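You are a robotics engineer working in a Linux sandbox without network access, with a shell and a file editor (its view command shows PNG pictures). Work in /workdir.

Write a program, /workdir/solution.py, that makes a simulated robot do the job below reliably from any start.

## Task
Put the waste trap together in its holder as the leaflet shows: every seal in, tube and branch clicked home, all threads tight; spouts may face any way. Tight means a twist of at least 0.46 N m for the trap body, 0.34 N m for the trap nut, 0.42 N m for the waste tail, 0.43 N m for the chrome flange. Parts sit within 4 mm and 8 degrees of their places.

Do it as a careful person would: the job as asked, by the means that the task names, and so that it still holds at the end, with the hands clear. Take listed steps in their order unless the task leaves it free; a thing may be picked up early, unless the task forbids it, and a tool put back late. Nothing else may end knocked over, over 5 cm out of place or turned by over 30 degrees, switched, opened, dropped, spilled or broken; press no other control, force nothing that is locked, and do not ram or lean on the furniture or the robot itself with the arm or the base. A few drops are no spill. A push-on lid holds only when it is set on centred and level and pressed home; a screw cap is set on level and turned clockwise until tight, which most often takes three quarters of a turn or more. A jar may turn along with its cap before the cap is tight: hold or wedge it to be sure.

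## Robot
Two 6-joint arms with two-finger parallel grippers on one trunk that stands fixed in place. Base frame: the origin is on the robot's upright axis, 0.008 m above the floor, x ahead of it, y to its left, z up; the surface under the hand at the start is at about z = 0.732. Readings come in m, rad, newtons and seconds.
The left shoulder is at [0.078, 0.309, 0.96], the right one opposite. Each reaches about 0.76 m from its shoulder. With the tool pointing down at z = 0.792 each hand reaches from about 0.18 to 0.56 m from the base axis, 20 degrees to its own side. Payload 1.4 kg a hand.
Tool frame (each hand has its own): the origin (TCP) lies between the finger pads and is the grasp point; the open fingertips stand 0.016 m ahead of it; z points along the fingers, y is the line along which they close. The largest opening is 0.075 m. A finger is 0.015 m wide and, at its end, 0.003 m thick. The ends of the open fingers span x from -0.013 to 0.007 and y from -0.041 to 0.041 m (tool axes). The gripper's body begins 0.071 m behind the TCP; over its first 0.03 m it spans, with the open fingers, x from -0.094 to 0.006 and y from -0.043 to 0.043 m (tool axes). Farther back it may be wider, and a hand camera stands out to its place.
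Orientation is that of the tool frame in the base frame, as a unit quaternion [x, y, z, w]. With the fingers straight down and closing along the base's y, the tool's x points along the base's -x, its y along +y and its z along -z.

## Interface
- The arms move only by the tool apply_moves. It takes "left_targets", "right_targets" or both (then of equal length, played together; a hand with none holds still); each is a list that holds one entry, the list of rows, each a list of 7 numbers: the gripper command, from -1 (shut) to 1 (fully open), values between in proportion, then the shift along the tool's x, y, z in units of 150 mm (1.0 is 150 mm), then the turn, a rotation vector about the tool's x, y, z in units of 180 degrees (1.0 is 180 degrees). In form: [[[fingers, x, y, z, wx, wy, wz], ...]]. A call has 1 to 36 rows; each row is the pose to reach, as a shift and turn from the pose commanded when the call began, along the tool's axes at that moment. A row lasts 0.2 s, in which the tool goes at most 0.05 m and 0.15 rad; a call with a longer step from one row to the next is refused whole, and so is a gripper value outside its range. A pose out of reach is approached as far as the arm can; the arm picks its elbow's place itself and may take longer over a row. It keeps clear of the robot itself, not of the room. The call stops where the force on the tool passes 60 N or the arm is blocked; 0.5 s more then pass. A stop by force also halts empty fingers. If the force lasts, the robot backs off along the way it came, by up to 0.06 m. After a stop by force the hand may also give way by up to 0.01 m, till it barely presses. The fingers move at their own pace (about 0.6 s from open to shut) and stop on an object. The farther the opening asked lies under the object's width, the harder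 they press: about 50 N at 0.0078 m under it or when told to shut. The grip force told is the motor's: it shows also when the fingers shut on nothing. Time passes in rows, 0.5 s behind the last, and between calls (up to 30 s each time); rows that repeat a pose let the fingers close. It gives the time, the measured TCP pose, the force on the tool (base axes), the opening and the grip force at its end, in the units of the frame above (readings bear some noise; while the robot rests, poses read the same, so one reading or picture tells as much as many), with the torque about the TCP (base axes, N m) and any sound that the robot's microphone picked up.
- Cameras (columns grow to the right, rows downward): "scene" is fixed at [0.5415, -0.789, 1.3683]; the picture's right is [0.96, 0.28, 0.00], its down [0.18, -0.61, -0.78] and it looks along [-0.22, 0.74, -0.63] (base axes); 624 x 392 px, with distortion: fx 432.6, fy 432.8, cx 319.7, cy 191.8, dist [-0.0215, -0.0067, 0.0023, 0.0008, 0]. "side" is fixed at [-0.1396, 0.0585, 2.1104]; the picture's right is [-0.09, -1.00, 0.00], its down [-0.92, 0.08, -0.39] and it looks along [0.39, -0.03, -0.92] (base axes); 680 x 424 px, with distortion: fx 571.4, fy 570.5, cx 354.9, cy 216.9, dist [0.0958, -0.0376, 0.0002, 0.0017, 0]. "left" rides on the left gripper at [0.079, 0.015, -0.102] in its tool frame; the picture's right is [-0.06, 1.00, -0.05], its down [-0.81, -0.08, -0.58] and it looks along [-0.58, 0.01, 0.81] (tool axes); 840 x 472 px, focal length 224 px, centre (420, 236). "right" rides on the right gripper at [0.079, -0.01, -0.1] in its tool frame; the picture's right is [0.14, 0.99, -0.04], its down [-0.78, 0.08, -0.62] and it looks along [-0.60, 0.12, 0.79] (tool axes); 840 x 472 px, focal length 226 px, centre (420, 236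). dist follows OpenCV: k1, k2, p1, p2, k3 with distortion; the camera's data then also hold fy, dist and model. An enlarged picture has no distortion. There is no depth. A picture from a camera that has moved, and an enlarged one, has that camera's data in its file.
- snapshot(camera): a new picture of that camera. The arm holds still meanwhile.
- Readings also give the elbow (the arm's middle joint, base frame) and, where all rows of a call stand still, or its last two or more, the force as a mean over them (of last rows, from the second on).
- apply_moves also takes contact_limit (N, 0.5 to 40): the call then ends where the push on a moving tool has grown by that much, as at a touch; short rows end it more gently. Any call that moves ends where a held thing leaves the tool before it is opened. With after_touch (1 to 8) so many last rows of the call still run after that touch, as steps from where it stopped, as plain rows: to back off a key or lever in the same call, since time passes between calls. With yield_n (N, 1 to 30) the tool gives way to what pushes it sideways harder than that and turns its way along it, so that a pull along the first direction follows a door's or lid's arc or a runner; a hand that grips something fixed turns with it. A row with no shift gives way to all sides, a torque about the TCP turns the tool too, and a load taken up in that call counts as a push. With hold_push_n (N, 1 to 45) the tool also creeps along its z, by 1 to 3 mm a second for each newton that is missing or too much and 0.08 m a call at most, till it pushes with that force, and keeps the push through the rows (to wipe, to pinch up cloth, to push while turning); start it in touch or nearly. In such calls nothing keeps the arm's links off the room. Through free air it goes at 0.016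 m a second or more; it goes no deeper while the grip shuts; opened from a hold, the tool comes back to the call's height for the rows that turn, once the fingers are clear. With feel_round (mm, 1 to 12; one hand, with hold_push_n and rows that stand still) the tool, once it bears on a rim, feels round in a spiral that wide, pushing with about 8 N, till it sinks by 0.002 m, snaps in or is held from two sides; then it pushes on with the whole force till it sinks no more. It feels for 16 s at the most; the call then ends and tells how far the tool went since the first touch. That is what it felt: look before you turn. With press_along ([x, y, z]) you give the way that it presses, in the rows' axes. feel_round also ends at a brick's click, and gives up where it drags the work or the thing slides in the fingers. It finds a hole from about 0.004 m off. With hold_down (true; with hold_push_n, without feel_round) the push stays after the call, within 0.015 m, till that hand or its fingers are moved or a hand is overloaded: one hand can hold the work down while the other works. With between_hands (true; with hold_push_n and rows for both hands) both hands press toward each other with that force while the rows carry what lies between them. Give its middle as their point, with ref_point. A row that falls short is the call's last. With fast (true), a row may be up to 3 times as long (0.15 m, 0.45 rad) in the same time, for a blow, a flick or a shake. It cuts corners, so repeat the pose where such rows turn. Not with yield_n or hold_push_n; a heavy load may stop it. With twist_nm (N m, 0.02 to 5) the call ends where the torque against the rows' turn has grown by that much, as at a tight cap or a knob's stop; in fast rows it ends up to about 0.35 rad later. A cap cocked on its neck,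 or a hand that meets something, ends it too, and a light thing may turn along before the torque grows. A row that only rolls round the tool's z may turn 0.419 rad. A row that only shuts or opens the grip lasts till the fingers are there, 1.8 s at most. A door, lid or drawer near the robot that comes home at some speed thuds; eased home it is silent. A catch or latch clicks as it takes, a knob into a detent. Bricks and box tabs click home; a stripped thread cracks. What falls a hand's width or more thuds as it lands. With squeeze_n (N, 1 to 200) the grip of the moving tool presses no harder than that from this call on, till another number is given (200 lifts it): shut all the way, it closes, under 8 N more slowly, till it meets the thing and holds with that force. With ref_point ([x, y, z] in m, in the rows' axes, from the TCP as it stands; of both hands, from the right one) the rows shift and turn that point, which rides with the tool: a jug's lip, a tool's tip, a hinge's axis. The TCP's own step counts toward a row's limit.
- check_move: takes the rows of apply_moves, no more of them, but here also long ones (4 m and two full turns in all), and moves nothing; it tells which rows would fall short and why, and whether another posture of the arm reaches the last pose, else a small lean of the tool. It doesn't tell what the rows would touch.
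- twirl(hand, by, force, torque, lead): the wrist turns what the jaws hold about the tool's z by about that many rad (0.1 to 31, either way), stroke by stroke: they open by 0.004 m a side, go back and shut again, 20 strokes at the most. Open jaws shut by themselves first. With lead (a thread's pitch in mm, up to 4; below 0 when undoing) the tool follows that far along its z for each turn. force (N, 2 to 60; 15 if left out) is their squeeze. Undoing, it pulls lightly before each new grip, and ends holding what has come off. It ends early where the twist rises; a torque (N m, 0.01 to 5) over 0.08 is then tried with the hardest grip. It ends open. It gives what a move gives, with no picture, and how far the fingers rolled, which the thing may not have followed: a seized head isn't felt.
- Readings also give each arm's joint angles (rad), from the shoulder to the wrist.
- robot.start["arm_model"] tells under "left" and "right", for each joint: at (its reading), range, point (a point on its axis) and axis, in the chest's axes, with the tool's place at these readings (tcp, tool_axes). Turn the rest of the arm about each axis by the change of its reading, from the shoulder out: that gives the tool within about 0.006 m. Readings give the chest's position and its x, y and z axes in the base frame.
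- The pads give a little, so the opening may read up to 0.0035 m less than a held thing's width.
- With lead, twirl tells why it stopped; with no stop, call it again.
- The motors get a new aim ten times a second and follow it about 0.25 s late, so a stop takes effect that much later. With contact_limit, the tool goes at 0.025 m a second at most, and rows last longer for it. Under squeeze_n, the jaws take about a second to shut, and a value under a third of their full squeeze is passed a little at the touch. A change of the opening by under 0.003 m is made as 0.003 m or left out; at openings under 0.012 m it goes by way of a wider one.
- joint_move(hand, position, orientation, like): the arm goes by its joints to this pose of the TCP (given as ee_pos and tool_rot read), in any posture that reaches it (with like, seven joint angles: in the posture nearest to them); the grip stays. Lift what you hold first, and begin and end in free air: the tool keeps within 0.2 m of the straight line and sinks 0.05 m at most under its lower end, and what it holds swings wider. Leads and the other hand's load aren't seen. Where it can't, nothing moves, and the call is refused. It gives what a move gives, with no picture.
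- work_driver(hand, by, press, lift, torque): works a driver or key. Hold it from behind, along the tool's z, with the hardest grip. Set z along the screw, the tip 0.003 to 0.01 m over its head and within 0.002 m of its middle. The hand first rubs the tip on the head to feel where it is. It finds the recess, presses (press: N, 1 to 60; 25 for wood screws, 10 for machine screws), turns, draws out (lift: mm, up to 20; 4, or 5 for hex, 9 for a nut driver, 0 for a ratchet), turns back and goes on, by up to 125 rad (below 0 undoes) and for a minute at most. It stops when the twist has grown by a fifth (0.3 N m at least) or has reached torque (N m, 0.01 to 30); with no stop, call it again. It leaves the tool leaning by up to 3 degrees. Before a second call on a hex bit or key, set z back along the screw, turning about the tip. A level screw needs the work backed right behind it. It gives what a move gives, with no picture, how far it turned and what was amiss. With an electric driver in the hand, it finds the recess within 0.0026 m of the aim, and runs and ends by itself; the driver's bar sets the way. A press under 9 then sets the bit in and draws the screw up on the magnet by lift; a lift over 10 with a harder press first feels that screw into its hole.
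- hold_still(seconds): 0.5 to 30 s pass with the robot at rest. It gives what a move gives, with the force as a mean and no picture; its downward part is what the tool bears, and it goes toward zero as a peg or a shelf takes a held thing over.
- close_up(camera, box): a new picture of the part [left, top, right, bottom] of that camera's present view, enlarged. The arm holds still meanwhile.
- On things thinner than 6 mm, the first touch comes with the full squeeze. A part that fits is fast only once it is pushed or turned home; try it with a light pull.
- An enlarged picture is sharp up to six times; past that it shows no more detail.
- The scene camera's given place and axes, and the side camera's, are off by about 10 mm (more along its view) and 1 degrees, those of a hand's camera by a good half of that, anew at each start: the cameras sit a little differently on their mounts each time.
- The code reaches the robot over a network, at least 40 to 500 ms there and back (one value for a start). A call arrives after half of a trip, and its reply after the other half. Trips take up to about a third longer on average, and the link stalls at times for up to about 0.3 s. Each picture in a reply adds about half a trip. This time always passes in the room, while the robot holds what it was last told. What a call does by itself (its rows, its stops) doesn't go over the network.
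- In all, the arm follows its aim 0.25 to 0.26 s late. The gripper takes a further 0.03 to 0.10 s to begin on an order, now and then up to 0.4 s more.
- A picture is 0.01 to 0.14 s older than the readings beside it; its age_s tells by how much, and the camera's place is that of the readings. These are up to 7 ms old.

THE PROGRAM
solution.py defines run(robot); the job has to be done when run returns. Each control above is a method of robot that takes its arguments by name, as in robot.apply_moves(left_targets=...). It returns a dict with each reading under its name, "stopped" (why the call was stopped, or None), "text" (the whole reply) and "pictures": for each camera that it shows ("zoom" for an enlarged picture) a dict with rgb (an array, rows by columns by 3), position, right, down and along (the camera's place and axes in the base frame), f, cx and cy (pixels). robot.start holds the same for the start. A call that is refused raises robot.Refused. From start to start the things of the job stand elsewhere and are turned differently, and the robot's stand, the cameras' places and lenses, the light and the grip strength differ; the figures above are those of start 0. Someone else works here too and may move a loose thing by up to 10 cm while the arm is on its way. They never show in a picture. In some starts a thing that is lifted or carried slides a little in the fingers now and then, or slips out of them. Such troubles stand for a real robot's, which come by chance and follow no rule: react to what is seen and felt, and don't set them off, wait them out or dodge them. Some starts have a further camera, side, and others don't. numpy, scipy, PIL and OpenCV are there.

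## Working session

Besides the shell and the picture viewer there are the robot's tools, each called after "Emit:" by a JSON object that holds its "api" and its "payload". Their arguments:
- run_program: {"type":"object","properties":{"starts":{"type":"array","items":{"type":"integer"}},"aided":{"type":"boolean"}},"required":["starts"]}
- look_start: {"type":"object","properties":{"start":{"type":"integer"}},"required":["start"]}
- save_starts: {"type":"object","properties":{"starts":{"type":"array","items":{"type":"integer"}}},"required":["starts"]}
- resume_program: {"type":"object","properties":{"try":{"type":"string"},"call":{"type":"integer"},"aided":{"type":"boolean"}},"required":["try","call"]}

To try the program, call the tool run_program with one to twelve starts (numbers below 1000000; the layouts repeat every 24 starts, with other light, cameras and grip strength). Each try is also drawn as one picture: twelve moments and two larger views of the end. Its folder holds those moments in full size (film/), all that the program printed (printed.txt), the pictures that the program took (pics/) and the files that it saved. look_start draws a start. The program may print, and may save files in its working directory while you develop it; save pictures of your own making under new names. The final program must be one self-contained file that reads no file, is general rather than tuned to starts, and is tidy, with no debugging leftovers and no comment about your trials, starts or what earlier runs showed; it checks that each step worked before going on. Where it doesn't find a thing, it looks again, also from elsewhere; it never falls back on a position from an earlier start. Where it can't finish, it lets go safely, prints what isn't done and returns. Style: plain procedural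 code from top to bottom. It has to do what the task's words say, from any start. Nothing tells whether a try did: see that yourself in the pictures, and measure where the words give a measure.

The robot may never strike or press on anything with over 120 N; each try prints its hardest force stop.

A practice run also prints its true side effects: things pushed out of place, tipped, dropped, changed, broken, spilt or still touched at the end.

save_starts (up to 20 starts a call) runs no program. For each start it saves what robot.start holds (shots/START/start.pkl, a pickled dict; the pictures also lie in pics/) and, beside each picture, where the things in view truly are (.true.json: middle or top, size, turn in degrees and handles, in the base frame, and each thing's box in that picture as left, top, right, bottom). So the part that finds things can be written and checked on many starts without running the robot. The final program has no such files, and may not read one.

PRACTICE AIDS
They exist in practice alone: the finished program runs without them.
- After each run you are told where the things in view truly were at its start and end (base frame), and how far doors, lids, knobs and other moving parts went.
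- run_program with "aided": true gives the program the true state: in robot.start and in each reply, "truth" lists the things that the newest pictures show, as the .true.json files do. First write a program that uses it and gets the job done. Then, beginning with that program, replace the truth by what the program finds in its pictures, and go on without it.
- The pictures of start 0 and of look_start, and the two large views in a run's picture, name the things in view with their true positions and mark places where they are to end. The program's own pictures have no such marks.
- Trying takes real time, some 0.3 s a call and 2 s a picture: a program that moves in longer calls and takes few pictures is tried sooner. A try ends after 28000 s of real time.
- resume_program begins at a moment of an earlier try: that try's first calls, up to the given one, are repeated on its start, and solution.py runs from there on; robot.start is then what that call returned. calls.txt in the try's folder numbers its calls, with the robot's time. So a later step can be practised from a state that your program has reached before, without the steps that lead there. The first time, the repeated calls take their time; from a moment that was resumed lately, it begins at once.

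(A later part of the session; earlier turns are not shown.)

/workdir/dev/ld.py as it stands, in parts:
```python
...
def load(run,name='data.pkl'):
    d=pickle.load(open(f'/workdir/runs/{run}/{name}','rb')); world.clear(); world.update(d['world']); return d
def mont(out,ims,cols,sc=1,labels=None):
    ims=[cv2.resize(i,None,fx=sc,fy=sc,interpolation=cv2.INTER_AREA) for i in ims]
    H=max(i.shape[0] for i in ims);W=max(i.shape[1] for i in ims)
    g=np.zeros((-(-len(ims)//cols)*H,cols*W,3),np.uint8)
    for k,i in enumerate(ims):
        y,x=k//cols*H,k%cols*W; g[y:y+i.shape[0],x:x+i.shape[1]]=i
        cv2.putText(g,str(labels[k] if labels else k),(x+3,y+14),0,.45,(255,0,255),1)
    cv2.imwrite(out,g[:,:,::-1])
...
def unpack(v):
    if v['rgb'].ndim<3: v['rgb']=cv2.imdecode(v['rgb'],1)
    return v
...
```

```bash
cd /workdir && cat dev/mock.py dev/sm.py dev/ld.py dev/last.sh; for s in 0 1 2 3 5; do echo == $s; grep -v settle runs/025_start$s/log.txt | head -30 | cut -c1-220; done
```

```text
# offline smoke test: perfect kinematics, vision stubbed.  mock.py start
exec(open('/workdir/dev/ld.py').read())
os.makedirs('/tmp/mock',exist_ok=True); os.chdir('/tmp/mock')
class Robot:
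    class Refused(Exception): pass
    def __init__(s):
        s.pose={h:list(arm_at(h,world[h]['aim'])[:2]) for h in HANDS}; s.gap={h:.05 for h in HANDS}; s.t=0; s.turned=0; s.pics=0; s.n=0; s.name=None
    def reply(s,**k):
        r=dict(time_s=s.t,stopped=None,text='sound: a click',pictures={},truth=[dict(name='trap cup',centre=[0,0,0],foot_top_z=[0,0],tilt=0,yaw=0)])
        for h in HANDS:
            r.update({h+'_ee_pos':s.pose[h][0],h+'_tool_rot':Rotation.from_matrix(s.pose[h][1]).as_quat(),h+'_ft_force':[0,0,2],h+'_ft_torque':[0,0,1.0*(s.turned>15)],h+'_gripper_force':0,
                      h+'_finger_gap':max(s.gap[h],GRIPS[s.name][1]-.001 if s.name else 0)})
        s.n+=1; return dict(r,**k)
    def apply_moves(s,**k):
        for h in HANDS:
            if h+'_targets' in k:
                rows=np.array(k[h+'_targets'][0]); assert 1<=len(rows)<=36 and np.isfinite(rows).all() and np.abs(rows[:,0]).max()<=1+1e-12,rows
                p0,R0=s.pose[h]; p,R=p0,R0
                for r in rows:
                    p1,R1=p0+R0@r[1:4]*.15,R0@turn(r[4:]*np.pi)
                    assert np.linalg.norm(p1-p)<=.05 and np.linalg.norm(turn_vector(R1@R.T))<=.15,(np.linalg.norm(p1-p),np.linalg.norm(turn_vector(R1@R.T)))
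                    if 'twist_nm' in k: s.turned-=turn_vector(R1@R.T)[2]
                    p,R=p1,R1
                s.pose[h]=[p,R]; s.gap[h]=(rows[-1,0]+1)/2*.075; s.t+=.2*len(rows)+.7
        return s.reply()
    def pic(s,h):
        p,R=s.pose[h]; place,frame=world[h]['mount']; A=R@frame; s.pics+=1; s.t+=.3
        return dict(rgb=np.zeros((472,840,3),np.uint8),f=224,cx=420,cy=236,position=p+R@place,right=A[:,0],down=A[:,1],along=A[:,2])
    def snapshot(s,camera): return s.reply(pictures={camera:s.pic(camera)})
    def close_up(s,camera,box): return s.reply(pictures={'zoom':s.pic(camera)})
    def hold_still(s,seconds): s.t+=seconds; return s.reply()
def measure(parts,view,others=(),*a,**k): group_edges(parts,view,others); return parts,.9
def refine(parts,views,others=(),*a,**k): return parts,.9
_cs=colour_share
def colour_share(*a): _cs(*a); return 1.
_rl=ring_lift
def ring_lift(*a): _rl(*a); DBG["k"]=DBG.get("k",0)+1; return (9*(DBG["k"]%2),)*2
JOINT_LAG=JOINT_LAG*1e-3; JOINT_DROOP=JOINT_DROOP*0; JOINT_PLAY=JOINT_PLAY*0
exec(open('/workdir/dev/dbg.py').read()); DBG.update(max=3000,verbose=0)
for s in map(int,sys.argv[1:]):
    found(s); world.update(fitted=['trap cup'],missing=set())
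    for h in HANDS: world[h].update(lead=0.,play=0.,aim=park_joints(h))
    R=world['robot']=Robot(); world['reply']=R.reply(); DBG['calls']=0; out=[]
    for name in SEATS:
        R.name,R.turned=name,0; t0,n0,p0,c0=R.t,R.n,R.pics,time.process_time()
        try: fit(name)
        except RuntimeError as e: print('ERR',e); world['parts'][name]=seated(name)
        world['fitted'].append(name); out.append('%s %ds %dc %dp cpu%d'%(name.split()[0],R.t-t0,R.n-n0,R.pics-p0,time.process_time()-c0))
    print(s,'total',int(R.t),R.n,R.pics,out)
# show measurements: sm.py run cols scale [first last]
exec(open('/workdir/dev/ld.py').read())
run=sys.argv[1]; lo,hi=(int(sys.argv[4]),int(sys.argv[5])) if len(sys.argv)>5 else (0,9999); pick=set(map(int,sys.argv[4].split(','))) if len(sys.argv)==5 else None
ck=sorted(glob.glob(f'/workdir/runs/{run}/ck*.pkl'))+sorted(glob.glob('/workdir/runs/*_%s/ck*.pkl'%run.split('_')[1])); world.update(pickle.load(open(ck[0],'rb'))[1])
ims={};lab={}
for f in sorted(glob.glob(f'/workdir/runs/{run}/m/*.pkl'),key=lambda f:int(f.split('_')[-1][:-4])):
    n=int(os.path.basename(f).split('_')[0])
    if not lo<=n<=hi or (pick and n not in pick): continue
    d=pickle.load(open(f,'rb')); v=unpack(d['view'])
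    ims[n]=draw(v,d['after'],d['others'],ims.get(n),col=(255,0,0) if n not in ims else (0,0,255)); lab[n]=lab.get(n,str(n))+' %.2f'%d['share']
mont('/workdir/dev/a.png',list(ims.values()),int(sys.argv[2]),float(sys.argv[3]),list(lab.values()))
import glob,pickle,sys,os
for _f in sorted(glob.glob('/workdir/src/[a-y]_*.py')): exec(compile(open(_f).read(),_f,'exec'))
np.set_printoptions(precision=3,suppress=True,linewidth=200)
def load(run,name='data.pkl'):
    d=pickle.load(open(f'/workdir/runs/{run}/{name}','rb')); world.clear(); world.update(d['world']); return d
def mont(out,ims,cols,sc=1,labels=None):
    ims=[cv2.resize(i,None,fx=sc,fy=sc,interpolation=cv2.INTER_AREA) for i in ims]
    H=max(i.shape[0] for i in ims);W=max(i.shape[1] for i in ims)
    g=np.zeros((-(-len(ims)//cols)*H,cols*W,3),np.uint8)
    for k,i in enumerate(ims):
        y,x=k//cols*H,k%cols*W; g[y:y+i.shape[0],x:x+i.shape[1]]=i
        cv2.putText(g,str(labels[k] if labels else k),(x+3,y+14),0,.45,(255,0,255),1)
    cv2.imwrite(out,g[:,:,::-1])
def draw(view,parts,others=(),im=None,col=(255,0,0),rad=1):
    im=view['rgb'].copy() if im is None else im
    P,_=group_edges(parts,view,others)
    for u in project(view,P): cv2.circle(im,(int(round(u[0]*16)),int(round(u[1]*16))),rad*16 if rad else 6,col,-1,cv2.LINE_AA,4)
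    return im
def tsolid(t):
    c=np.array([*t['centre'][:2],t['foot_top_z'][0]])
    if t['name'] in('trap body','hose branch','overflow collar'): c=c-heading(t['yaw']*DEG)*(t['size'][0]-t['size'][1])/2
    return solid(t['name'],c)
def unpack(v):
    if v['rgb'].ndim<3: v['rgb']=cv2.imdecode(v['rgb'],1)
    return v
sys.path.insert(0,'/workdir/dev'); import truth as TR, time
def survey_data(s):
    d=load(f'008_start{s}'); f=pickle.load(open(f'/workdir/runs/008_start{s}/fit.pkl','rb'))
    for h in HANDS: world[h]['fit']=f[h]
    T=TR.truth(s); T.update(d['truth'])
    return [locate_camera(unpack(v)) for v in d['views']],T
def rigid(A,B,scale=False):
    a,b=A.mean(0),B.mean(0); U,S,Vt=np.linalg.svd((B-b).T@(A-a)); D=np.eye(len(a)); D[-1,-1]=np.linalg.det(U@Vt); R=U@D@Vt
    k=(S*np.diag(D)).sum()/((A-a)**2).sum() if scale else 1
    return k*R,b-k*R@a
def top_map(views,parts,area=None):
    area=world['board']['area'] if area is None else area; z=board_height()+.014
    w=view_weights(views,area,z)**2; w/=w.sum(0)+1e-6; im=np.uint8(sum(a[...,None]*from_above(v,v['rgb'],area,z) for v,a in zip(views,w)))
    u=lambda p:tuple(int(x) for x in np.round((p[:2]-area[0])/CELL)[::-1])
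    for p in parts:
        if abs(p['axis'][2])>.7: cv2.circle(im,u(p['foot']),int(radius_of(p['name'])/CELL)+2,(255,0,255),1)
        else: cv2.line(im,u(p['foot']),u(p['foot']+p['axis']*height_of(p['name'])),(255,0,0),2)
        if p['spout'].any(): cv2.line(im,u(p['foot']),u(p['foot']+.05*p['spout']),(255,0,0),2)
        if 'bar' in p: cv2.line(im,u(p['foot']-.035*p['bar']),u(p['foot']+.035*p['bar']),(255,0,0),1)
        cv2.putText(im,p['name'].split()[0 if p['name'] in RINGS else -1][:4]+'%.0f'%(100*p.get('score',0)),u(middle_of(p)+[.045,-.035,0]),0,.5,(255,255,0),1)
    return im
def found(s):
    world.clear(); world.update(pickle.load(open(f'/workdir/runs/008_start{s}/world.pkl','rb')))
    world['bars']=[p for p in world['parts'].values() if p['name'] in RINGS]
    for h in HANDS: world[h]['load']=None
#!/bin/sh
cd /workdir; R=$(ls runs | tail -1); echo $R; cut -c1-${3:-180} runs/$R/log.txt; [ -n "$1" ] && python3 dev/sm.py $R $1 $2; true
== 0
CHECKPOINT 63 survey
16:31:22
#63 PICK black cup seal right lean 15 -1 t 135
#70 picked gap 2.4 off [-2.1, 1.0, -0.8] [0.0, 1.2, 0.0]
#72 joint [5.7, -7.3, 33.5] F [-1.5, -1.7, 0.2] axis [0.6, -0.4] black cup seal TRUE [5.0, -8.0, 79.0] yaw -131.0 tilt 9 cup tilt 0
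#78 joint [-1.6, -2.4, 4.3] F [-0.7, 0.1, -0.7] axis [1.3, -0.5] black cup seal TRUE [-1.0, -3.0, 49.0] yaw -130.0 tilt 10 cup tilt 0
#81 joint [2.9, -3.3, 6.4] F [0.1, -0.3, 0.0] axis [1.3, -0.4] black cup seal TRUE [4.0, -4.0, 51.0] yaw -130.0 tilt 10 cup tilt 0
#87 joint [-0.9, 0.5, 0.2] F [0.8, -0.5, 0.3] axis [1.2, -0.5] black cup seal TRUE [0.0, 0.0, 45.0] yaw -130.0 tilt 10 cup tilt 0
  hook [-0.9, -0.5, 0.1]
  home? black cup seal [4.4, 0.9, 4.6] share 0.45 colour 0.57 black cup seal TRUE [0.0, -1.0, 43.0] yaw -131.0 tilt 11
#95 tamp r p [1.3, -0.6, 66.4] a-q [-0.1, 1.4, 0.7, -1.0, -0.2, -0.1] F [-0.9, -0.2, 2.2] Tz -0.01 g 53.5 0.4  
    black cup seal TRUE [0.0, 0.0, 39.0] yaw -129.0 tilt 9 cup tilt 0
  home? black cup seal [1.5, 0.5, 5.8] share 0.43 colour 0.66 black cup seal TRUE [0.0, -1.0, 39.0] yaw -127.0 tilt 9
#102 tamp r p [0.3, -1.8, 65.2] a-q [0.1, 1.1, 1.1, -1.6, 0.1, -0.2] F [-1.0, 0.2, 3.3] Tz -0.01 g 53.2 0.0  
    black cup seal TRUE [0.0, 0.0, 34.0] yaw -127.0 tilt 10 cup tilt 0
  home? black cup seal [-0.2, -0.1, 0.8] share 0.42 colour 0.85 black cup seal TRUE [0.0, 0.0, 34.0] yaw -127.0 tilt 10
RESULT black cup seal [0.0, 0.0, 41.0] tilt 10 depth 11.0 guess 16 t 214 16:32:45
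CHECKPOINT 105 black cup seal
#105 PICK trap body right lean 15 0 t 214
ERR the trap body is not where it was
RESULT trap body [40.1, -170.8, -0.5] tilt 0 depth 52.5 guess 12 t 217 16:32:48
== 1
CHECKPOINT 63 survey
16:31:09
#63 PICK black cup seal right lean 25 -1 t 135
#72 picked gap 1.9 off [0.8, 0.4, 0.4] [0.8, 2.1, -0.3]
#74 joint [1.4, -6.3, 32.7] F [-2.0, -1.6, -0.4] axis [0.9, -0.3] black cup seal TRUE [0.0, -6.0, 79.0] yaw -130.0 tilt 8 cup tilt 0
#80 joint [-2.4, -2.7, 5.7] F [-0.8, 0.6, 0.0] axis [1.8, 0.4] black cup seal TRUE [-2.0, -2.0, 52.0] yaw -129.0 tilt 8 cup tilt 0
#82 joint [2.6, -3.0, 6.0] F [-4.1, -1.8, -1.7] axis [2.2, 0.8] black cup seal TRUE [3.0, -2.0, 53.0] yaw -129.0 tilt 7 cup tilt 0
#88 joint [1.1, -1.4, -3.3] F [2.4, 0.6, 1.1] axis [1.7, 0.4] black cup seal TRUE [1.0, -2.0, 45.0] yaw -130.0 tilt 7 cup tilt 0
  hook [1.8, 0.1, -2.8]
#93 joint [1.0, -4.5, 4.6] F [4.2, 2.2, -0.1] axis [2.0, 0.7] black cup seal TRUE [2.0, -4.0, 51.0] yaw -129.0 tilt 7 cup tilt 0
#98 joint [1.9, -1.0, 5.2] F [0.3, 1.0, -0.8] axis [2.1, 0.7] black cup seal TRUE [2.0, -1.0, 52.0] yaw -129.0 tilt 7 cup tilt 0
#103 joint [1.1, -3.4, 4.8] F [-1.0, -0.8, -0.4] axis [2.0, 0.8] black cup seal TRUE [2.0, -3.0, 52.0] yaw -129.0 tilt 7 cup tilt 0
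#106 joint [1.4, -1.5, -1.6] F [-2.2, -2.0, 1.6] axis [2.0, 0.2] black cup seal TRUE [2.0, -2.0, 46.0] yaw -130.0 tilt 6 cup tilt 0
  hook [2.0, 0.2, -1.3]
#108 joint [2.7, -3.4, 5.0] F [-0.1, -0.2, 0.4] axis [1.9, 0.5] black cup seal TRUE [3.0, -3.0, 52.0] yaw -129.0 tilt 7 cup tilt 0
#113 joint [-0.4, 0.2, -2.3] F [1.8, 0.0, 0.7] axis [1.8, -0.0] black cup seal TRUE [0.0, 1.0, 45.0] yaw -129.0 tilt 7 cup tilt 0
  hook [-0.4, -0.3, -1.8]
  home? black cup seal [-0.9, -0.3, -2.6] share 0.41 colour 0.32 black cup seal TRUE [1.0, 1.0, 45.0] yaw -129.0 tilt 7
#121 tamp r p [1.6, -1.6, 67.6] a-q [-0.2, 1.5, -0.4, -0.2, -0.2, -0.1] F [0.7, 1.4, 3.1] Tz -0.02 g 53.9 0.8  
    black cup seal TRUE [0.0, 1.0, 34.0] yaw -130.0 tilt 14 cup tilt 0
  home? black cup seal [0.4, -0.2, 6.5] share 0.42 colour 0.39 black cup seal TRUE [0.0, 1.0, 34.0] yaw -130.0 tilt 14
#130 tamp r p [0.7, -2.7, 65.8] a-q [0.0, 0.9, 0.6, -1.0, -0.0, 0.1] F [-2.4, -1.1, 4.2] Tz 0.02 g 53.9 0.0  
    black cup seal TRUE [0.0, 0.0, 34.0] yaw -130.0 tilt 14 cup tilt 0
  home? black cup seal [0.8, 0.3, 5.7] share 0.39 colour 0.39 black cup seal TRUE [0.0, 1.0, 34.0] yaw -130.0 tilt 14
#139 tamp r p [2.0, -3.2, 65.3] a-q [0.1, 1.1, -0.1, -0.2, -0.1, -0.1] F [-1.1, -0.8, 0.7] Tz -0.03 g 53.9 0.4  
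    black cup seal TRUE [0.0, 1.0, 34.0] yaw -130.0 tilt 13 cup tilt 0
  home? black cup seal [0.6, 0.1, 5.8] share 0.41 colour 0.36 black cup seal TRUE [0.0, 1.0, 34.0] yaw -130.0 tilt 13
ERR the black cup seal does not sit in its place
RESULT black cup seal [0.0, 1.0, 42.0] tilt 13 depth 10.0 guess 16 t 248 16:33:25
== 2
CHECKPOINT 63 survey
16:31:21
#63 PICK black cup seal left lean 15 1 t 131
#74 picked gap 3.5 off [-2.5, -0.5, 0.1] [0.2, -0.8, -0.1]
#76 joint [4.3, 1.6, 33.8] F [-2.0, 1.2, -0.2] axis [1.2, 0.2] black cup seal TRUE [3.0, 2.0, 80.0] yaw -37.0 tilt 8 cup tilt 0
#82 joint [4.5, 0.5, 10.9] F [-1.4, 0.7, 0.8] axis [0.8, 0.6] black cup seal TRUE [4.0, 0.0, 56.0] yaw -37.0 tilt 9 cup tilt 0
#87 joint [2.4, 4.0, 2.6] F [0.1, -1.0, -0.2] axis [1.9, 0.7] black cup seal TRUE [3.0, 4.0, 49.0] yaw -37.0 tilt 9 cup tilt 0
#92 joint [1.8, 4.5, 5.1] F [-0.7, -0.4, 0.4] axis [1.8, -0.2] black cup seal TRUE [2.0, 4.0, 51.0] yaw -37.0 tilt 9 cup tilt 0
#97 joint [2.3, 0.2, 1.6] F [1.0, -0.1, 0.7] axis [2.0, 0.0] black cup seal TRUE [3.0, 0.0, 48.0] yaw -37.0 tilt 9 cup tilt 0
  hook [1.5, 1.8, 1.5]
#103 joint [2.0, 3.7, 4.1] F [-1.4, 0.1, -0.4] axis [2.0, -0.7] black cup seal TRUE [2.0, 4.0, 50.0] yaw -37.0 tilt 9 cup tilt 0
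#107 joint [1.7, 2.2, -1.3] F [1.9, 0.0, 0.4] axis [1.5, -0.2] black cup seal TRUE [3.0, 2.0, 46.0] yaw -37.0 tilt 8 cup tilt 1
  hook [2.8, 0.0, -1.4]
#110 joint [1.5, 3.3, 5.7] F [-1.7, 1.4, -0.6] axis [1.8, -0.6] black cup seal TRUE [2.0, 3.0, 52.0] yaw -37.0 tilt 9 cup tilt 0
#114 joint [0.8, -0.7, 2.3] F [0.6, 0.5, 0.6] axis [1.9, 0.0] black cup seal TRUE [1.0, -1.0, 49.0] yaw -37.0 tilt 8 cup tilt 0
  hook [-0.1, 1.0, 1.9]
  home? black cup seal [2.5, -1.0, 4.1] share 0.37 colour 0.75 black cup seal TRUE [0.0, 0.0, 35.0] yaw -37.0 tilt 16
RESULT black cup seal [0.0, 0.0, 46.0] tilt 16 depth 6.0 guess 16 t 217 16:32:58
== 3
CHECKPOINT 63 survey
16:31:04
#63 PICK black cup seal left lean 25 1 t 130
#71 picked gap 3.6 off [-2.2, -0.6, -0.7] [1.1, -1.0, -0.5]
#73 joint [1.3, 5.4, 27.4] F [-0.1, -0.9, 0.0] axis [0.5, 0.4] black cup seal TRUE [1.0, 6.0, 73.0] yaw -66.0 tilt 10 cup tilt 0
#79 joint [1.4, 2.4, 1.7] F [-3.8, 1.5, -0.1] axis [0.3, 0.6] black cup seal TRUE [1.0, 3.0, 48.0] yaw -66.0 tilt 10 cup tilt 0
#84 joint [5.3, 3.6, 9.4] F [0.9, 0.2, 0.1] axis [1.1, -0.4] black cup seal TRUE [6.0, 4.0, 54.0] yaw -66.0 tilt 10 cup tilt 0
#89 joint [1.1, 3.0, 3.7] F [-0.6, 0.1, 0.0] axis [1.6, -0.9] black cup seal TRUE [2.0, 3.0, 49.0] yaw -66.0 tilt 10 cup tilt 0
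#93 joint [1.0, -0.2, -0.2] F [2.3, -0.5, -0.3] axis [1.6, -0.7] black cup seal TRUE [1.0, -1.0, 45.0] yaw -66.0 tilt 10 cup tilt 0
  hook [0.6, 0.8, -0.8]
#99 joint [-0.2, 2.1, -0.7] F [2.3, -1.4, 1.3] axis [0.7, 0.1] black cup seal TRUE [0.0, 2.0, 45.0] yaw -66.0 tilt 10 cup tilt 1
#104 joint [3.6, 4.1, 7.6] F [-2.1, 0.9, 0.3] axis [1.2, -0.5] black cup seal TRUE [4.0, 4.0, 52.0] yaw -66.0 tilt 10 cup tilt 0
#107 joint [1.1, 2.0, 6.0] F [-2.4, 0.9, 0.6] axis [1.5, -0.9] black cup seal TRUE [2.0, 2.0, 51.0] yaw -66.0 tilt 10 cup tilt 0
#110 joint [2.6, 2.1, -1.3] F [2.4, -1.2, 1.0] axis [0.8, -0.3] black cup seal TRUE [3.0, 2.0, 44.0] yaw -66.0 tilt 9 cup tilt 1
  hook [3.3, 0.4, -2.0]
#116 joint [1.4, 3.2, 5.7] F [-0.3, -1.5, 0.4] axis [1.4, -0.8] black cup seal TRUE [2.0, 3.0, 51.0] yaw -66.0 tilt 10 cup tilt 0
#122 joint [1.1, -0.6, 1.0] F [1.3, 0.0, -0.7] axis [1.6, -0.8] black cup seal TRUE [2.0, -1.0, 46.0] yaw -66.0 tilt 10 cup tilt 0
  hook [0.3, 1.2, 0.5]
  home? black cup seal [-0.5, 0.6, -1.7] share 0.28 colour 0.27 black cup seal TRUE [-1.0, -1.0, 51.0] yaw -66.0 tilt 6
#130 tamp l p [-0.0, -2.1, 63.2] a-q [0.0, 0.0, 0.9, -0.5, -0.0, -0.0] F [0.0, 0.6, -0.2] Tz 0.0 g 53.5 0.1  
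    black cup seal TRUE [3.0, 1.0, 40.0] yaw -65.0 tilt 13 cup tilt 0
  home? black cup seal [-1.0, 1.2, -1.4] share 0.32 colour 0.37 black cup seal TRUE [2.0, 1.0, 38.0] yaw -64.0 tilt 16
#139 tamp l p [-0.2, -1.4, 64.5] a-q [0.0, -0.0, 1.1, -0.8, 0.2, -0.1] F [0.5, -1.1, 0.4] Tz 0.02 g 53.5 0.1  
    black cup seal TRUE [2.0, 0.0, 39.0] yaw -62.0 tilt 15 cup tilt 0
  home? black cup seal [-0.9, 1.1, -1.0] share 0.27 colour 0.39 black cup seal TRUE [2.0, 0.0, 38.0] yaw -62.0 tilt 16
#148 tamp l p [-0.3, -0.1, 74.1] a-q [-0.1, 1.3, 0.4, -1.0, 0.7, -0.0] F [-0.6, 0.6, 4.5] Tz 0.01 g 53.5 0.1  
    black cup seal TRUE [1.0, 0.0, 45.0] yaw -60.0 tilt 7 cup tilt 1
  home? black cup seal [-0.4, 0.2, -0.5] share 0.28 colour 0.48 black cup seal TRUE [1.0, 0.0, 44.0] yaw -60.0 tilt 7
ERR the black cup seal does not sit in its place
RESULT black cup seal [1.0, 0.0, 48.0] tilt 7 depth 4.0 guess 16 t 253 16:33:42
== 5
CHECKPOINT 63 survey
16:31:24
#63 PICK black cup seal left lean 20 1 t 140
#71 picked gap 3.0 off [-2.5, -0.4, -0.7] [0.3, -1.4, -0.1]
#73 joint [4.8, 2.6, 35.5] F [2.5, -0.6, 0.9] axis [0.5, 0.4] black cup seal TRUE [4.0, 3.0, 82.0] yaw -45.0 tilt 9 cup tilt 0
#79 joint [-0.1, 3.3, 4.0] F [2.4, -0.8, 0.4] axis [1.5, 0.2] black cup seal TRUE [0.0, 3.0, 51.0] yaw -45.0 tilt 9 cup tilt 0
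#84 joint [2.4, 4.3, 5.0] F [-0.2, -0.2, -0.1] axis [1.5, -0.7] black cup seal TRUE [3.0, 4.0, 51.0] yaw -45.0 tilt 10 cup tilt 0
#89 joint [1.3, -0.7, -0.4] F [2.7, 0.1, 0.3] axis [1.3, -0.0] black cup seal TRUE [2.0, 0.0, 47.0] yaw -45.0 tilt 9 cup tilt 0
  hook [0.2, 1.4, -0.5]
#93 joint [2.5, 3.9, 5.6] F [1.8, -0.8, -0.6] axis [1.6, -0.7] black cup seal TRUE [3.0, 4.0, 52.0] yaw -45.0 tilt 9 cup tilt 0
#99 joint [3.1, 1.9, -2.2] F [2.9, -0.4, 0.8] axis [0.0, -0.8] black cup seal TRUE [3.0, 2.0, 46.0] yaw -45.0 tilt 9 cup tilt 2
  hook [3.3, 1.4, -2.0]
#102 joint [0.1, 2.0, 7.1] F [1.4, -0.9, -0.6] axis [1.1, -0.8] black cup seal TRUE [0.0, 2.0, 54.0] yaw -45.0 tilt 8 cup tilt 0
#107 joint [4.4, 1.7, 10.1] F [-1.7, 1.3, -1.1] axis [1.5, -0.9] black cup seal TRUE [4.0, 2.0, 57.0] yaw -46.0 tilt 8 cup tilt 0
#112 joint [1.6, 4.2, 2.3] F [0.1, -0.3, -0.1] axis [1.4, -0.6] black cup seal TRUE [2.0, 4.0, 49.0] yaw -45.0 tilt 9 cup tilt 0
#118 joint [1.8, 0.4, -0.9] F [2.3, -0.6, 0.3] axis [0.8, -0.1] black cup seal TRUE [2.0, 0.0, 47.0] yaw -45.0 tilt 9 cup tilt 1
  hook [1.4, 1.3, -0.7]
#124 joint [-0.0, 3.2, 4.5] F [1.1, -0.4, 0.1] axis [1.4, -0.0] black cup seal TRUE [1.0, 3.0, 51.0] yaw -45.0 tilt 9 cup tilt 0
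#129 joint [-1.5, 4.5, 5.6] F [1.0, 0.4, 0.0] axis [1.1, -0.4] black cup seal TRUE [-1.0, 4.0, 52.0] yaw -45.0 tilt 9 cup tilt 0
#134 joint [1.4, 1.6, 6.7] F [-1.8, -0.1, -0.3] axis [1.3, -0.8] black cup seal TRUE [2.0, 1.0, 53.0] yaw -46.0 tilt 9 cup tilt 0
#140 joint [-0.7, 1.6, -1.7] F [0.6, 1.3, 11.0] axis [0.1, -0.9] black cup seal TRUE [-1.0, 1.0, 44.0] yaw -47.0 tilt 10 cup tilt 2
  hook [0.9, -1.5, -0.8]
#146 joint [-1.3, 0.4, -2.3] F [5.8, -4.0, 26.3] axis [-0.0, -0.9] black cup seal TRUE [-3.0, 0.0, 50.0] yaw -47.0 tilt 6 cup tilt 7
#151 joint [1.2, 0.2, -7.7] F [-1.9, 1.4, 1.6] axis [-0.6, -1.2] black cup seal TRUE [-1.0, 0.0, 44.0] yaw -46.0 tilt 14 cup tilt 9
#156 joint [2.0, -1.6, -11.3] F [7.3, -2.8, 26.2] axis [-1.2, -1.7] black cup seal TRUE [-2.0, 1.0, 45.0] yaw -47.0 tilt 11 cup tilt 9
#162 joint [2.0, -1.4, -11.4] F [3.1, -2.0, 14.1] axis [-1.6, -1.5] black cup seal TRUE [-2.0, 0.0, 46.0] yaw -47.0 tilt 10 cup tilt 11
  hook [0.0, 2.5, -8.5]
  home? black cup seal [3.6, -1.9, 1.7] share 0.50 colour 0.63 black cup seal TRUE [-3.0, 0.0, 46.0] yaw -47.0 tilt 11
#170 tamp l p [-8.6, 5.4, 51.2] a-q [-0.0, -1.0, 1.4, -2.3, -1.1, -0.6] F [0.5, -0.7, 0.6] Tz 0.01 g 54.0 0.1  
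    black cup seal TRUE [0.0, 0.0, 36.0] yaw -47.0 tilt 14 cup tilt 0
```

View /workdir/start0/pics/000_scene.png

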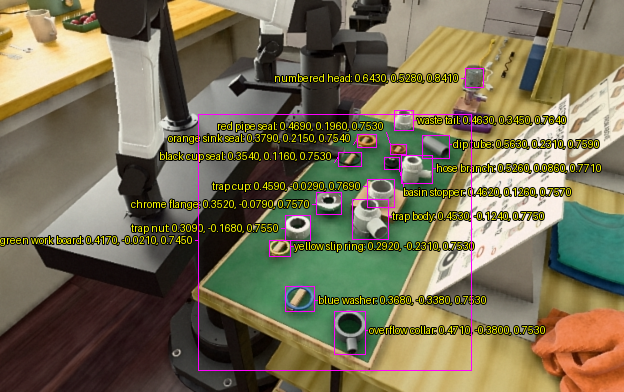

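```bash
cd /workdir && ls dev/*.png runs/027_start0 runs/027_start0/film | head -60; cat runs/027_start0/printed.txt | head -30; for s in 0 2; do echo == $s; cat runs/027_start$s/log.txt | cut -c1-200 | head -70; done
```

```text
dev/a.png
dev/b.png
dev/c.png
dev/scenes0.png
dev/scenes1.png

runs/027_start0:
calls.txt
ck124.pkl
ck63.pkl
film
film.png
log.txt
m
pics
printed.txt
solution.py

runs/027_start0/film:
00_0s.png
01_19s.png
02_38s.png
03_65s.png
04_112s.png
05_134s.png
06_190s.png
07_228s.png
08_276s.png
09_346s.png
10_409s.png
11_469s.png
== 0
CHECKPOINT 63 survey
16:56:21
#63 PICK black cup seal right lean 20 -1 t 137
  settle 2 [0.7, 1.3, 4.0] [-1.1, 0.2, -0.1]
#71 picked gap 2.4 off [-1.3, -0.3, 0.9] [2.6, -2.3, -0.8]
#73 joint [-0.6, -7.7, 31.5] F [-1.0, -0.9, -0.3] axis [0.5, -0.4] TRUE [3.0, -8.0, 83.0] tilt 11 cup tilt 0
  settle 4 [5.5, 0.3, 6.2] [1.0, 0.3, -0.7]
#79 joint [-0.8, -4.2, 6.2] F [0.9, 1.0, -0.2] axis [1.3, 0.2] TRUE [2.0, -4.0, 57.0] tilt 12 cup tilt 0
  settle 3 [-0.7, -1.2, 8.4] [-0.6, -0.3, -0.4]
#83 joint [-0.0, -2.9, -2.6] F [-0.2, -0.7, 0.3] axis [1.2, -0.5] TRUE [2.0, -3.0, 49.0] tilt 12 cup tilt 0
  settle 3 [0.1, -4.9, 0.0] [-0.1, -0.9, -0.0]
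  hook [4.1, 0.1, -1.3] TRUE [1.0, -1.0, 47.0] tilt 13
  settle 3 [0.1, -4.1, -1.3] [0.4, -2.8, -1.5]
  hook [2.7, 0.0, -1.6] TRUE [0.0, -1.0, 47.0] tilt 14
  settle 3 [-0.0, -2.7, -1.6] [0.0, -1.1, -1.6]
  hook [1.9, -0.1, -2.1] TRUE [0.0, 0.0, 47.0] tilt 15
#97 lift 9 [4, 9] total -9.5 level 0.33 TRUE [2.0, -1.0, 61.0] tilt 39
  settle 2 [2.0, -1.6, 2.7] [-0.8, -0.5, -2.5]
#103 tamp r p [-5.4, 2.1, 56.5] a-q [0.2, -0.9, 0.2, -0.0, -0.6, 0.4] F [0.8, 1.1, -1.0] Tz 0.03 g 53.5 0.1  
    TRUE [2.0, 0.0, 46.0] tilt 20 cup tilt 0
#106 lift 10 [7, 6] total -0.2 level 0.24 TRUE [1.0, 0.0, 46.0] tilt 20
  settle 1 [2.8, -0.6, 4.7] [1.0, 0.5, 1.9]
#111 tamp r p [-3.2, 1.4, 57.4] a-q [0.2, -0.8, 0.3, 0.0, -0.4, 0.6] F [0.7, 1.0, 0.3] Tz 0.02 g 53.5 0.2  
    TRUE [2.0, -1.0, 45.0] tilt 19 cup tilt 0
#114 lift 8 [7, 3] total 3.0 level 0.27 TRUE [2.0, -1.0, 45.0] tilt 19
  settle 3 [4.3, -0.4, 4.6] [-0.3, 1.0, -3.9]
#121 tamp r p [-4.4, -0.6, 55.1] a-q [0.2, -1.0, 0.1, -0.2, -0.6, 0.4] F [-0.7, -1.2, -0.6] Tz 0.03 g 53.5 0.0  
    TRUE [1.0, -2.0, 46.0] tilt 20 cup tilt 0
#124 lift 11 [7, -1] total 4.5 level 0.32 TRUE [1.0, -2.0, 46.0] tilt 20
ERR the black cup seal does not sit in its place
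RESULT black cup seal [1.0, -2.0, 46.0] tilt 20 depth 6.0 guess 16 t 271 16:59:25
CHECKPOINT 124 black cup seal
#124 PICK trap body right lean 20 0 t 271
  settle 1 [1.1, 0.6, 3.0] [-0.8, 0.0, -1.3]
#131 picked gap 43.5 off [-3.2, 0.2, -2.7] [0.2, -0.6, -0.1]
#133 joint [-1.7, -0.1, 23.8] F [-1.3, -0.4, -1.1] axis [0.4, -0.4] TRUE [-6.0, -4.0, 78.0] tilt 7 cup tilt 0
  settle 4 [-2.2, 0.1, -1.8] [-0.3, 0.9, -0.1]
#139 joint [-3.8, 0.9, 8.9] F [1.4, 0.9, -1.3] axis [0.5, -0.1] TRUE [-8.0, -5.0, 62.0] tilt 8 cup tilt 0
  settle 5 [-0.3, 0.9, 9.4] [1.1, 0.1, 1.6]
   (dbg)
#145 joint [-2.1, 1.4, 0.7] F [-0.4, -0.5, 1.6] axis [0.5, -0.1] TRUE [-6.0, -3.0, 54.0] tilt 8 cup tilt 0
   (dbg)
#147 joint [-2.0, 1.5, 0.4] F [-1.6, 0.6, 0.6] axis [0.7, 0.0] TRUE [-6.0, -2.0, 54.0] tilt 8 cup tilt 0
#149 joint [0.5, 3.8, -3.7] F [-0.4, 0.4, 2.6] axis [1.1, -0.2] TRUE [-1.0, 3.0, 52.0] tilt 1 cup tilt 4
#150 slid r p [-5.1, 0.2, 115.2] a-q [-0.1, 1.7, 1.1, 0.2, -1.1, -0.0] F [-2.4, -1.7, 4.2] Tz 0.07 g 43.2 47.5  
    TRUE [-2.0, 3.0, 53.0] tilt 1 cup tilt 3
  stroke 33..-56 turned 90 twist -0.03 [1.0, 2.0, 1.1] 43.2  
  settle 4 [0.7, 1.1, 4.0] [-2.3, -0.2, -0.7]
  stroke 123..-56 turned 270 twist 0.01 [-1.3, -0.4, -1.0] 40.2  
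  settle 4 [2.5, -0.4, 3.5] [-1.6, 0.4, -0.2]
  stroke 123..-56 turned 450 twist -0.01 [-0.9, -1.5, -0.2] 0.0  
  settle 4 [2.2, 0.6, 2.8] [-4.7, 0.4, -2.4]
  stroke 123..-56 turned 630 twist 0.01 [1.8, 1.4, 0.0] 0.0  
  settle 4 [0.9, 0.2, 2.2] [-0.6, -0.6, 0.8]
  stroke 123..-56 turned 810 twist -0.01 [0.4, 0.2, -0.9] 0.0  
  settle 4 [2.0, 0.6, 4.1] [2.1, -1.5, 2.5]
  stroke 123..-56 turned 990 twist -0.04 [1.7, 2.5, 0.1] 0.0  
  settle 4 [4.4, 0.6, 3.9] [-1.6, 0.7, -0.9]
  stroke 123..-56 turned 1170 twist -0.03 [-2.4, -2.1, -1.2] 0.0  
  settle 4 [1.8, -0.0, 2.8] [-4.3, -0.6, 1.3]
  stroke 123..-56 turned 1350 twist -0.00 [0.1, 0.3, 0.5] 0.0  
  settle 4 [2.5, -0.3, 4.0] [-0.6, 0.4, -1.0]
  stroke 123..-56 turned 1530 twist 0.02 [-1.1, -0.7, -1.4] 0.0  
ERR the trap body did not go home
RESULT trap body [-60.9, 96.9, -6.5] tilt 94 depth 58.5 guess 12 t 468 17:02:22
== 2
CHECKPOINT 63 survey
16:56:03
#63 PICK black cup seal left lean 15 1 t 128
  settle 3 [-2.4, -1.3, 1.5] [-0.6, -0.2, 0.7]
ERR the grasp missed the black cup seal
#72 PICK black cup seal left lean 15 1 t 173
  settle 4 [0.3, -0.6, 3.8] [-0.2, -0.3, 3.4]
#82 picked gap 3.5 off [-2.6, -0.7, -2.1] [-0.3, -2.6, 0.1]
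#84 joint [-3.1, 4.2, 33.0] F [-1.7, 0.7, -0.1] axis [0.9, 0.5] TRUE [-1.0, 5.0, 84.0] tilt 11 cup tilt 0
  settle 1 [3.5, 1.3, 2.4] [1.2, -0.3, 1.2]
#87 joint [0.3, 3.6, 9.5] F [0.2, -0.1, 0.0] axis [1.3, 0.0] TRUE [2.0, 2.0, 60.0] tilt 11 cup tilt 0
  settle 4 [0.4, 0.6, 10.3] [-0.2, 0.3, -0.4]
#92 joint [-0.5, 3.5, -1.6] F [-0.3, -0.2, 0.7] axis [1.0, 0.2] TRUE [2.0, 2.0, 49.0] tilt 11 cup tilt 1
  settle 3 [-0.2, 5.6, -0.7] [-0.2, -1.3, -0.4]
  hook [2.7, 0.1, -1.7] TRUE [0.0, -1.0, 48.0] tilt 14
  settle 3 [0.2, 2.7, -1.7] [0.2, 2.0, -1.6]
  hook [2.6, 0.1, -1.5] TRUE [0.0, -1.0, 48.0] tilt 15
  settle 3 [0.1, 2.6, -1.5] [0.1, 2.2, -1.3]
  hook [2.4, 0.0, -1.6] TRUE [0.0, -1.0, 48.0] tilt 15
#106 lift 9 [-3, 9] total 16.8 level 0.42 TRUE [-1.0, 0.0, 46.0] tilt 14
  settle 2 [4.0, 0.6, 4.1] [-0.1, -0.2, 0.6]
#112 tamp l p [-5.8, -1.1, 54.2] a-q [0.1, -1.0, -0.1, 0.1, -0.6, 0.5] F [0.5, 0.3, -1.1] Tz 0.03 g 52.6 0.1  
    TRUE [0.0, 2.0, 46.0] tilt 20 cup tilt 0
#115 lift 8 [-4, 6] total 0.3 level 0.39 TRUE [0.0, 1.0, 46.0] tilt 20
  settle 1 [5.7, 0.6, 5.2] [0.2, 0.3, -2.5]
#120 tamp l p [-4.5, -1.9, 55.2] a-q [0.1, -0.7, -0.4, 0.7, -0.5, 0.4] F [0.7, -0.6, -0.6] Tz 0.01 g 52.6 0.3  
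    TRUE [0.0, 1.0, 45.0] tilt 21 cup tilt 1
#123 lift 7 [0, 8] total 0.4 level 0.36 TRUE [0.0, 1.0, 46.0] tilt 20
  settle 1 [2.6, 0.1, 4.9] [0.5, -0.3, -1.8]
#128 tamp l p [0.8, -4.9, 58.5] a-q [0.1, 0.6, -0.5, 0.4, -0.4, 0.5] F [-0.4, 0.8, 0.8] Tz 0.02 g 52.6 0.4  
    TRUE [1.0, 2.0, 46.0] tilt 20 cup tilt 0
#131 lift 5 [0, 6] total -0.1 level 0.38 TRUE [1.0, 2.0, 46.0] tilt 20
ERR the black cup seal does not sit in its place
RESULT black cup seal [1.0, 2.0, 46.0] tilt 20 depth 6.0 guess 16 t 270 16:59:27
CHECKPOINT 131 black cup seal
#131 PICK trap body left lean 25 0 t 270
ERR the trap body is not where it was
  guesses [([359.0, -42.0, 736.0], [0.0, 0.0, 1.0], 0.38), ([588.0, -7.0, 771.0], [-0.0, 1.0, 0.0], 0.31), ([563.0, 122.0, 767.0], [0.2, -1.0, 0.0], 0.3), ([350.0, -33.0, 805.0], [0.0, 0.0, -1.0], 0.1
#140 PICK trap body left lean 15 0 t 286
  settle 3 [1.0, -0.6, 3.7] [-0.2, 0.1, -1.1]
#150 picked gap 39.8 off [-1.5, -0.5, -1.6] [2.1, -0.4, -0.5]
#152 joint [-8.3, -3.3, 25.4] F [0.0, -0.2, -0.2] axis [0.4, -2.5] TRUE [-15.0, 2.0, 82.0] tilt 8 cup tilt 0
  settle 3 [3.7, 0.2, 1.6] [-0.8, 0.6, -0.3]
#157 joint [-5.6, 0.1, 10.8] F [-1.2, 1.2, -1.7] axis [0.9, 0.1] TRUE [-9.0, 4.0, 64.0] tilt 7 cup tilt 0
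  settle 1 [-2.2, 0.1, 2.8] [1.0, 0.4, -0.5]
#159 joint [-2.8, 0.2, 8.4] F [-1.6, 1.0, 0.1] axis [1.1, 0.3] TRUE [-6.0, 3.0, 61.0] tilt 7 cup tilt 0
  settle 4 [0.7, 0.2, 8.9] [3.2, -1.3, 2.3]
   (dbg)
#164 joint [-0.6, -1.6, 2.0] F [-0.8, 1.5, 4.7] axis [0.9, 0.2] TRUE [-5.0, -0.0, 54.0] tilt 6 cup tilt 0
   (dbg)
#166 joint [-0.7, -1.6, 1.6] F [-1.8, -0.1, 1.1] axis [0.8, 0.3] TRUE [-5.0, 2.0, 54.0] tilt 7 cup tilt 0
#168 joint [1.1, -3.0, 0.8] F [-0.6, -1.2, 2.1] axis [1.0, 0.3] TRUE [-0.0, -2.0, 53.0] tilt 1 cup tilt 0
  settle 4 [-4.4, 0.0, -2.8] [8.4, 0.2, 1.0]
#175 joint [4.4, 1.4, 8.1] F [1.7, -1.4, -1.1] axis [0.9, 0.3] TRUE [-0.0, 2.0, 60.0] tilt 10 cup tilt 0
  settle 2 [7.8, 1.3, 0.1] [0.3, -0.2, -1.3]
#178 joint [-2.7, 0.6, 6.7] F [1.0, -0.7, -0.7] axis [0.9, 0.4] TRUE [-6.0, 5.0, 59.0] tilt 9 cup tilt 0
  settle 4 [0.8, 0.6, 7.2] [2.9, -1.8, 3.2]
   (dbg)
#183 joint [-1.1, -0.3, 3.3] F [-1.5, 1.8, 3.3] axis [1.0, -0.2] TRUE [-5.0, 4.0, 55.0] tilt 9 cup tilt 0
   (dbg)
#185 joint [-1.0, -0.3, 3.4] F [-2.8, 0.8, 2.5] axis [1.0, -0.1] TRUE [-5.0, 4.0, 55.0] tilt 9 cup tilt 0
#187 joint [0.9, -1.5, 0.5] F [0.3, -0.8, 5.2] axis [2.5, -0.5] TRUE [-0.0, -1.0, 54.0] tilt 1 cup tilt 3
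  settle 2 [-3.8, 0.3, -4.6] [0.8, -0.3, -0.2]
#192 joint [-0.6, -0.3, 9.4] F [1.3, -0.4, -0.5] axis [1.2, 0.2] TRUE [-4.0, 3.0, 61.0] tilt 7 cup tilt 0
  settle 4 [2.8, -0.4, 1.4] [1.6, -1.0, 1.7]
#197 joint [-1.8, -0.1, 9.9] F [-0.1, 0.4, -0.4] axis [0.9, 0.3] TRUE [-5.0, 3.0, 62.0] tilt 7 cup tilt 0
  settle 1 [1.6, -0.2, 1.9] [-0.3, -0.3, 1.1]
#199 joint [-3.6, 0.2, 9.6] F [-0.9, 0.6, -0.6] axis [1.0, 0.2] TRUE [-6.0, 4.0, 62.0] tilt 7 cup tilt 0
  settle 5 [-0.1, 0.2, 10.1] [1.9, 0.1, 1.4]
   (dbg)
```

```bash
cd /workdir && ls runs/025_start0/m runs/025_start1/m | tr '\n' ' '; cat > dev/raw.py <<'E'
# raw pictures: raw.py cols scale run:n[,n..] ...
exec(open('/workdir/dev/ld.py').read())
ims=[];lab=[]
for a in sys.argv[3:]:
    run,ns=a.split(':')
    for n in ns.split(','):
        f=sorted(glob.glob(f'/workdir/runs/{run}/m/{int(n):03d}_*.pkl'))[0]
        ims.append(unpack(pickle.load(open(f,'rb'))['view'])['rgb']); lab.append(run+':'+n)
mont('/workdir/dev/a.png',ims,int(sys.argv[1]),float(sys.argv[2]),lab)
E
```

```text
runs/025_start0/m: 065_1.pkl 070_2.pkl 072_3.pkl 072_4.pkl 078_5.pkl 078_6.pkl 081_7.pkl 081_8.pkl 087_10.pkl 087_9.pkl 089_11.pkl 089_12.pkl 096_13.pkl 098_14.pkl 098_15.pkl 103_16.pkl 105_17.pkl 105_18.pkl 107_19.pkl  runs/025_start1/m: 065_1.pkl 072_2.pkl 074_3.pkl 074_4.pkl 080_5.pkl 080_6.pkl 082_7.pkl 082_8.pkl 088_10.pkl 088_9.pkl 093_11.pkl 093_12.pkl 098_13.pkl 098_14.pkl 103_15.pkl 103_16.pkl 106_17.pkl 106_18.pkl 108_19.pkl 108_20.pkl 113_21.pkl 113_22.pkl 115_23.pkl 115_24.pkl 122_25.pkl 124_26.pkl 124_27.pkl 131_28.pkl 133_29.pkl 133_30.pkl 140_31.pkl 142_32.pkl 142_33.pkl 
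```

```bash
cd /workdir && python3 dev/raw.py 2 1 025_start0:87,89,98,105 025_start1:113,115
```

```text
(no output)
```

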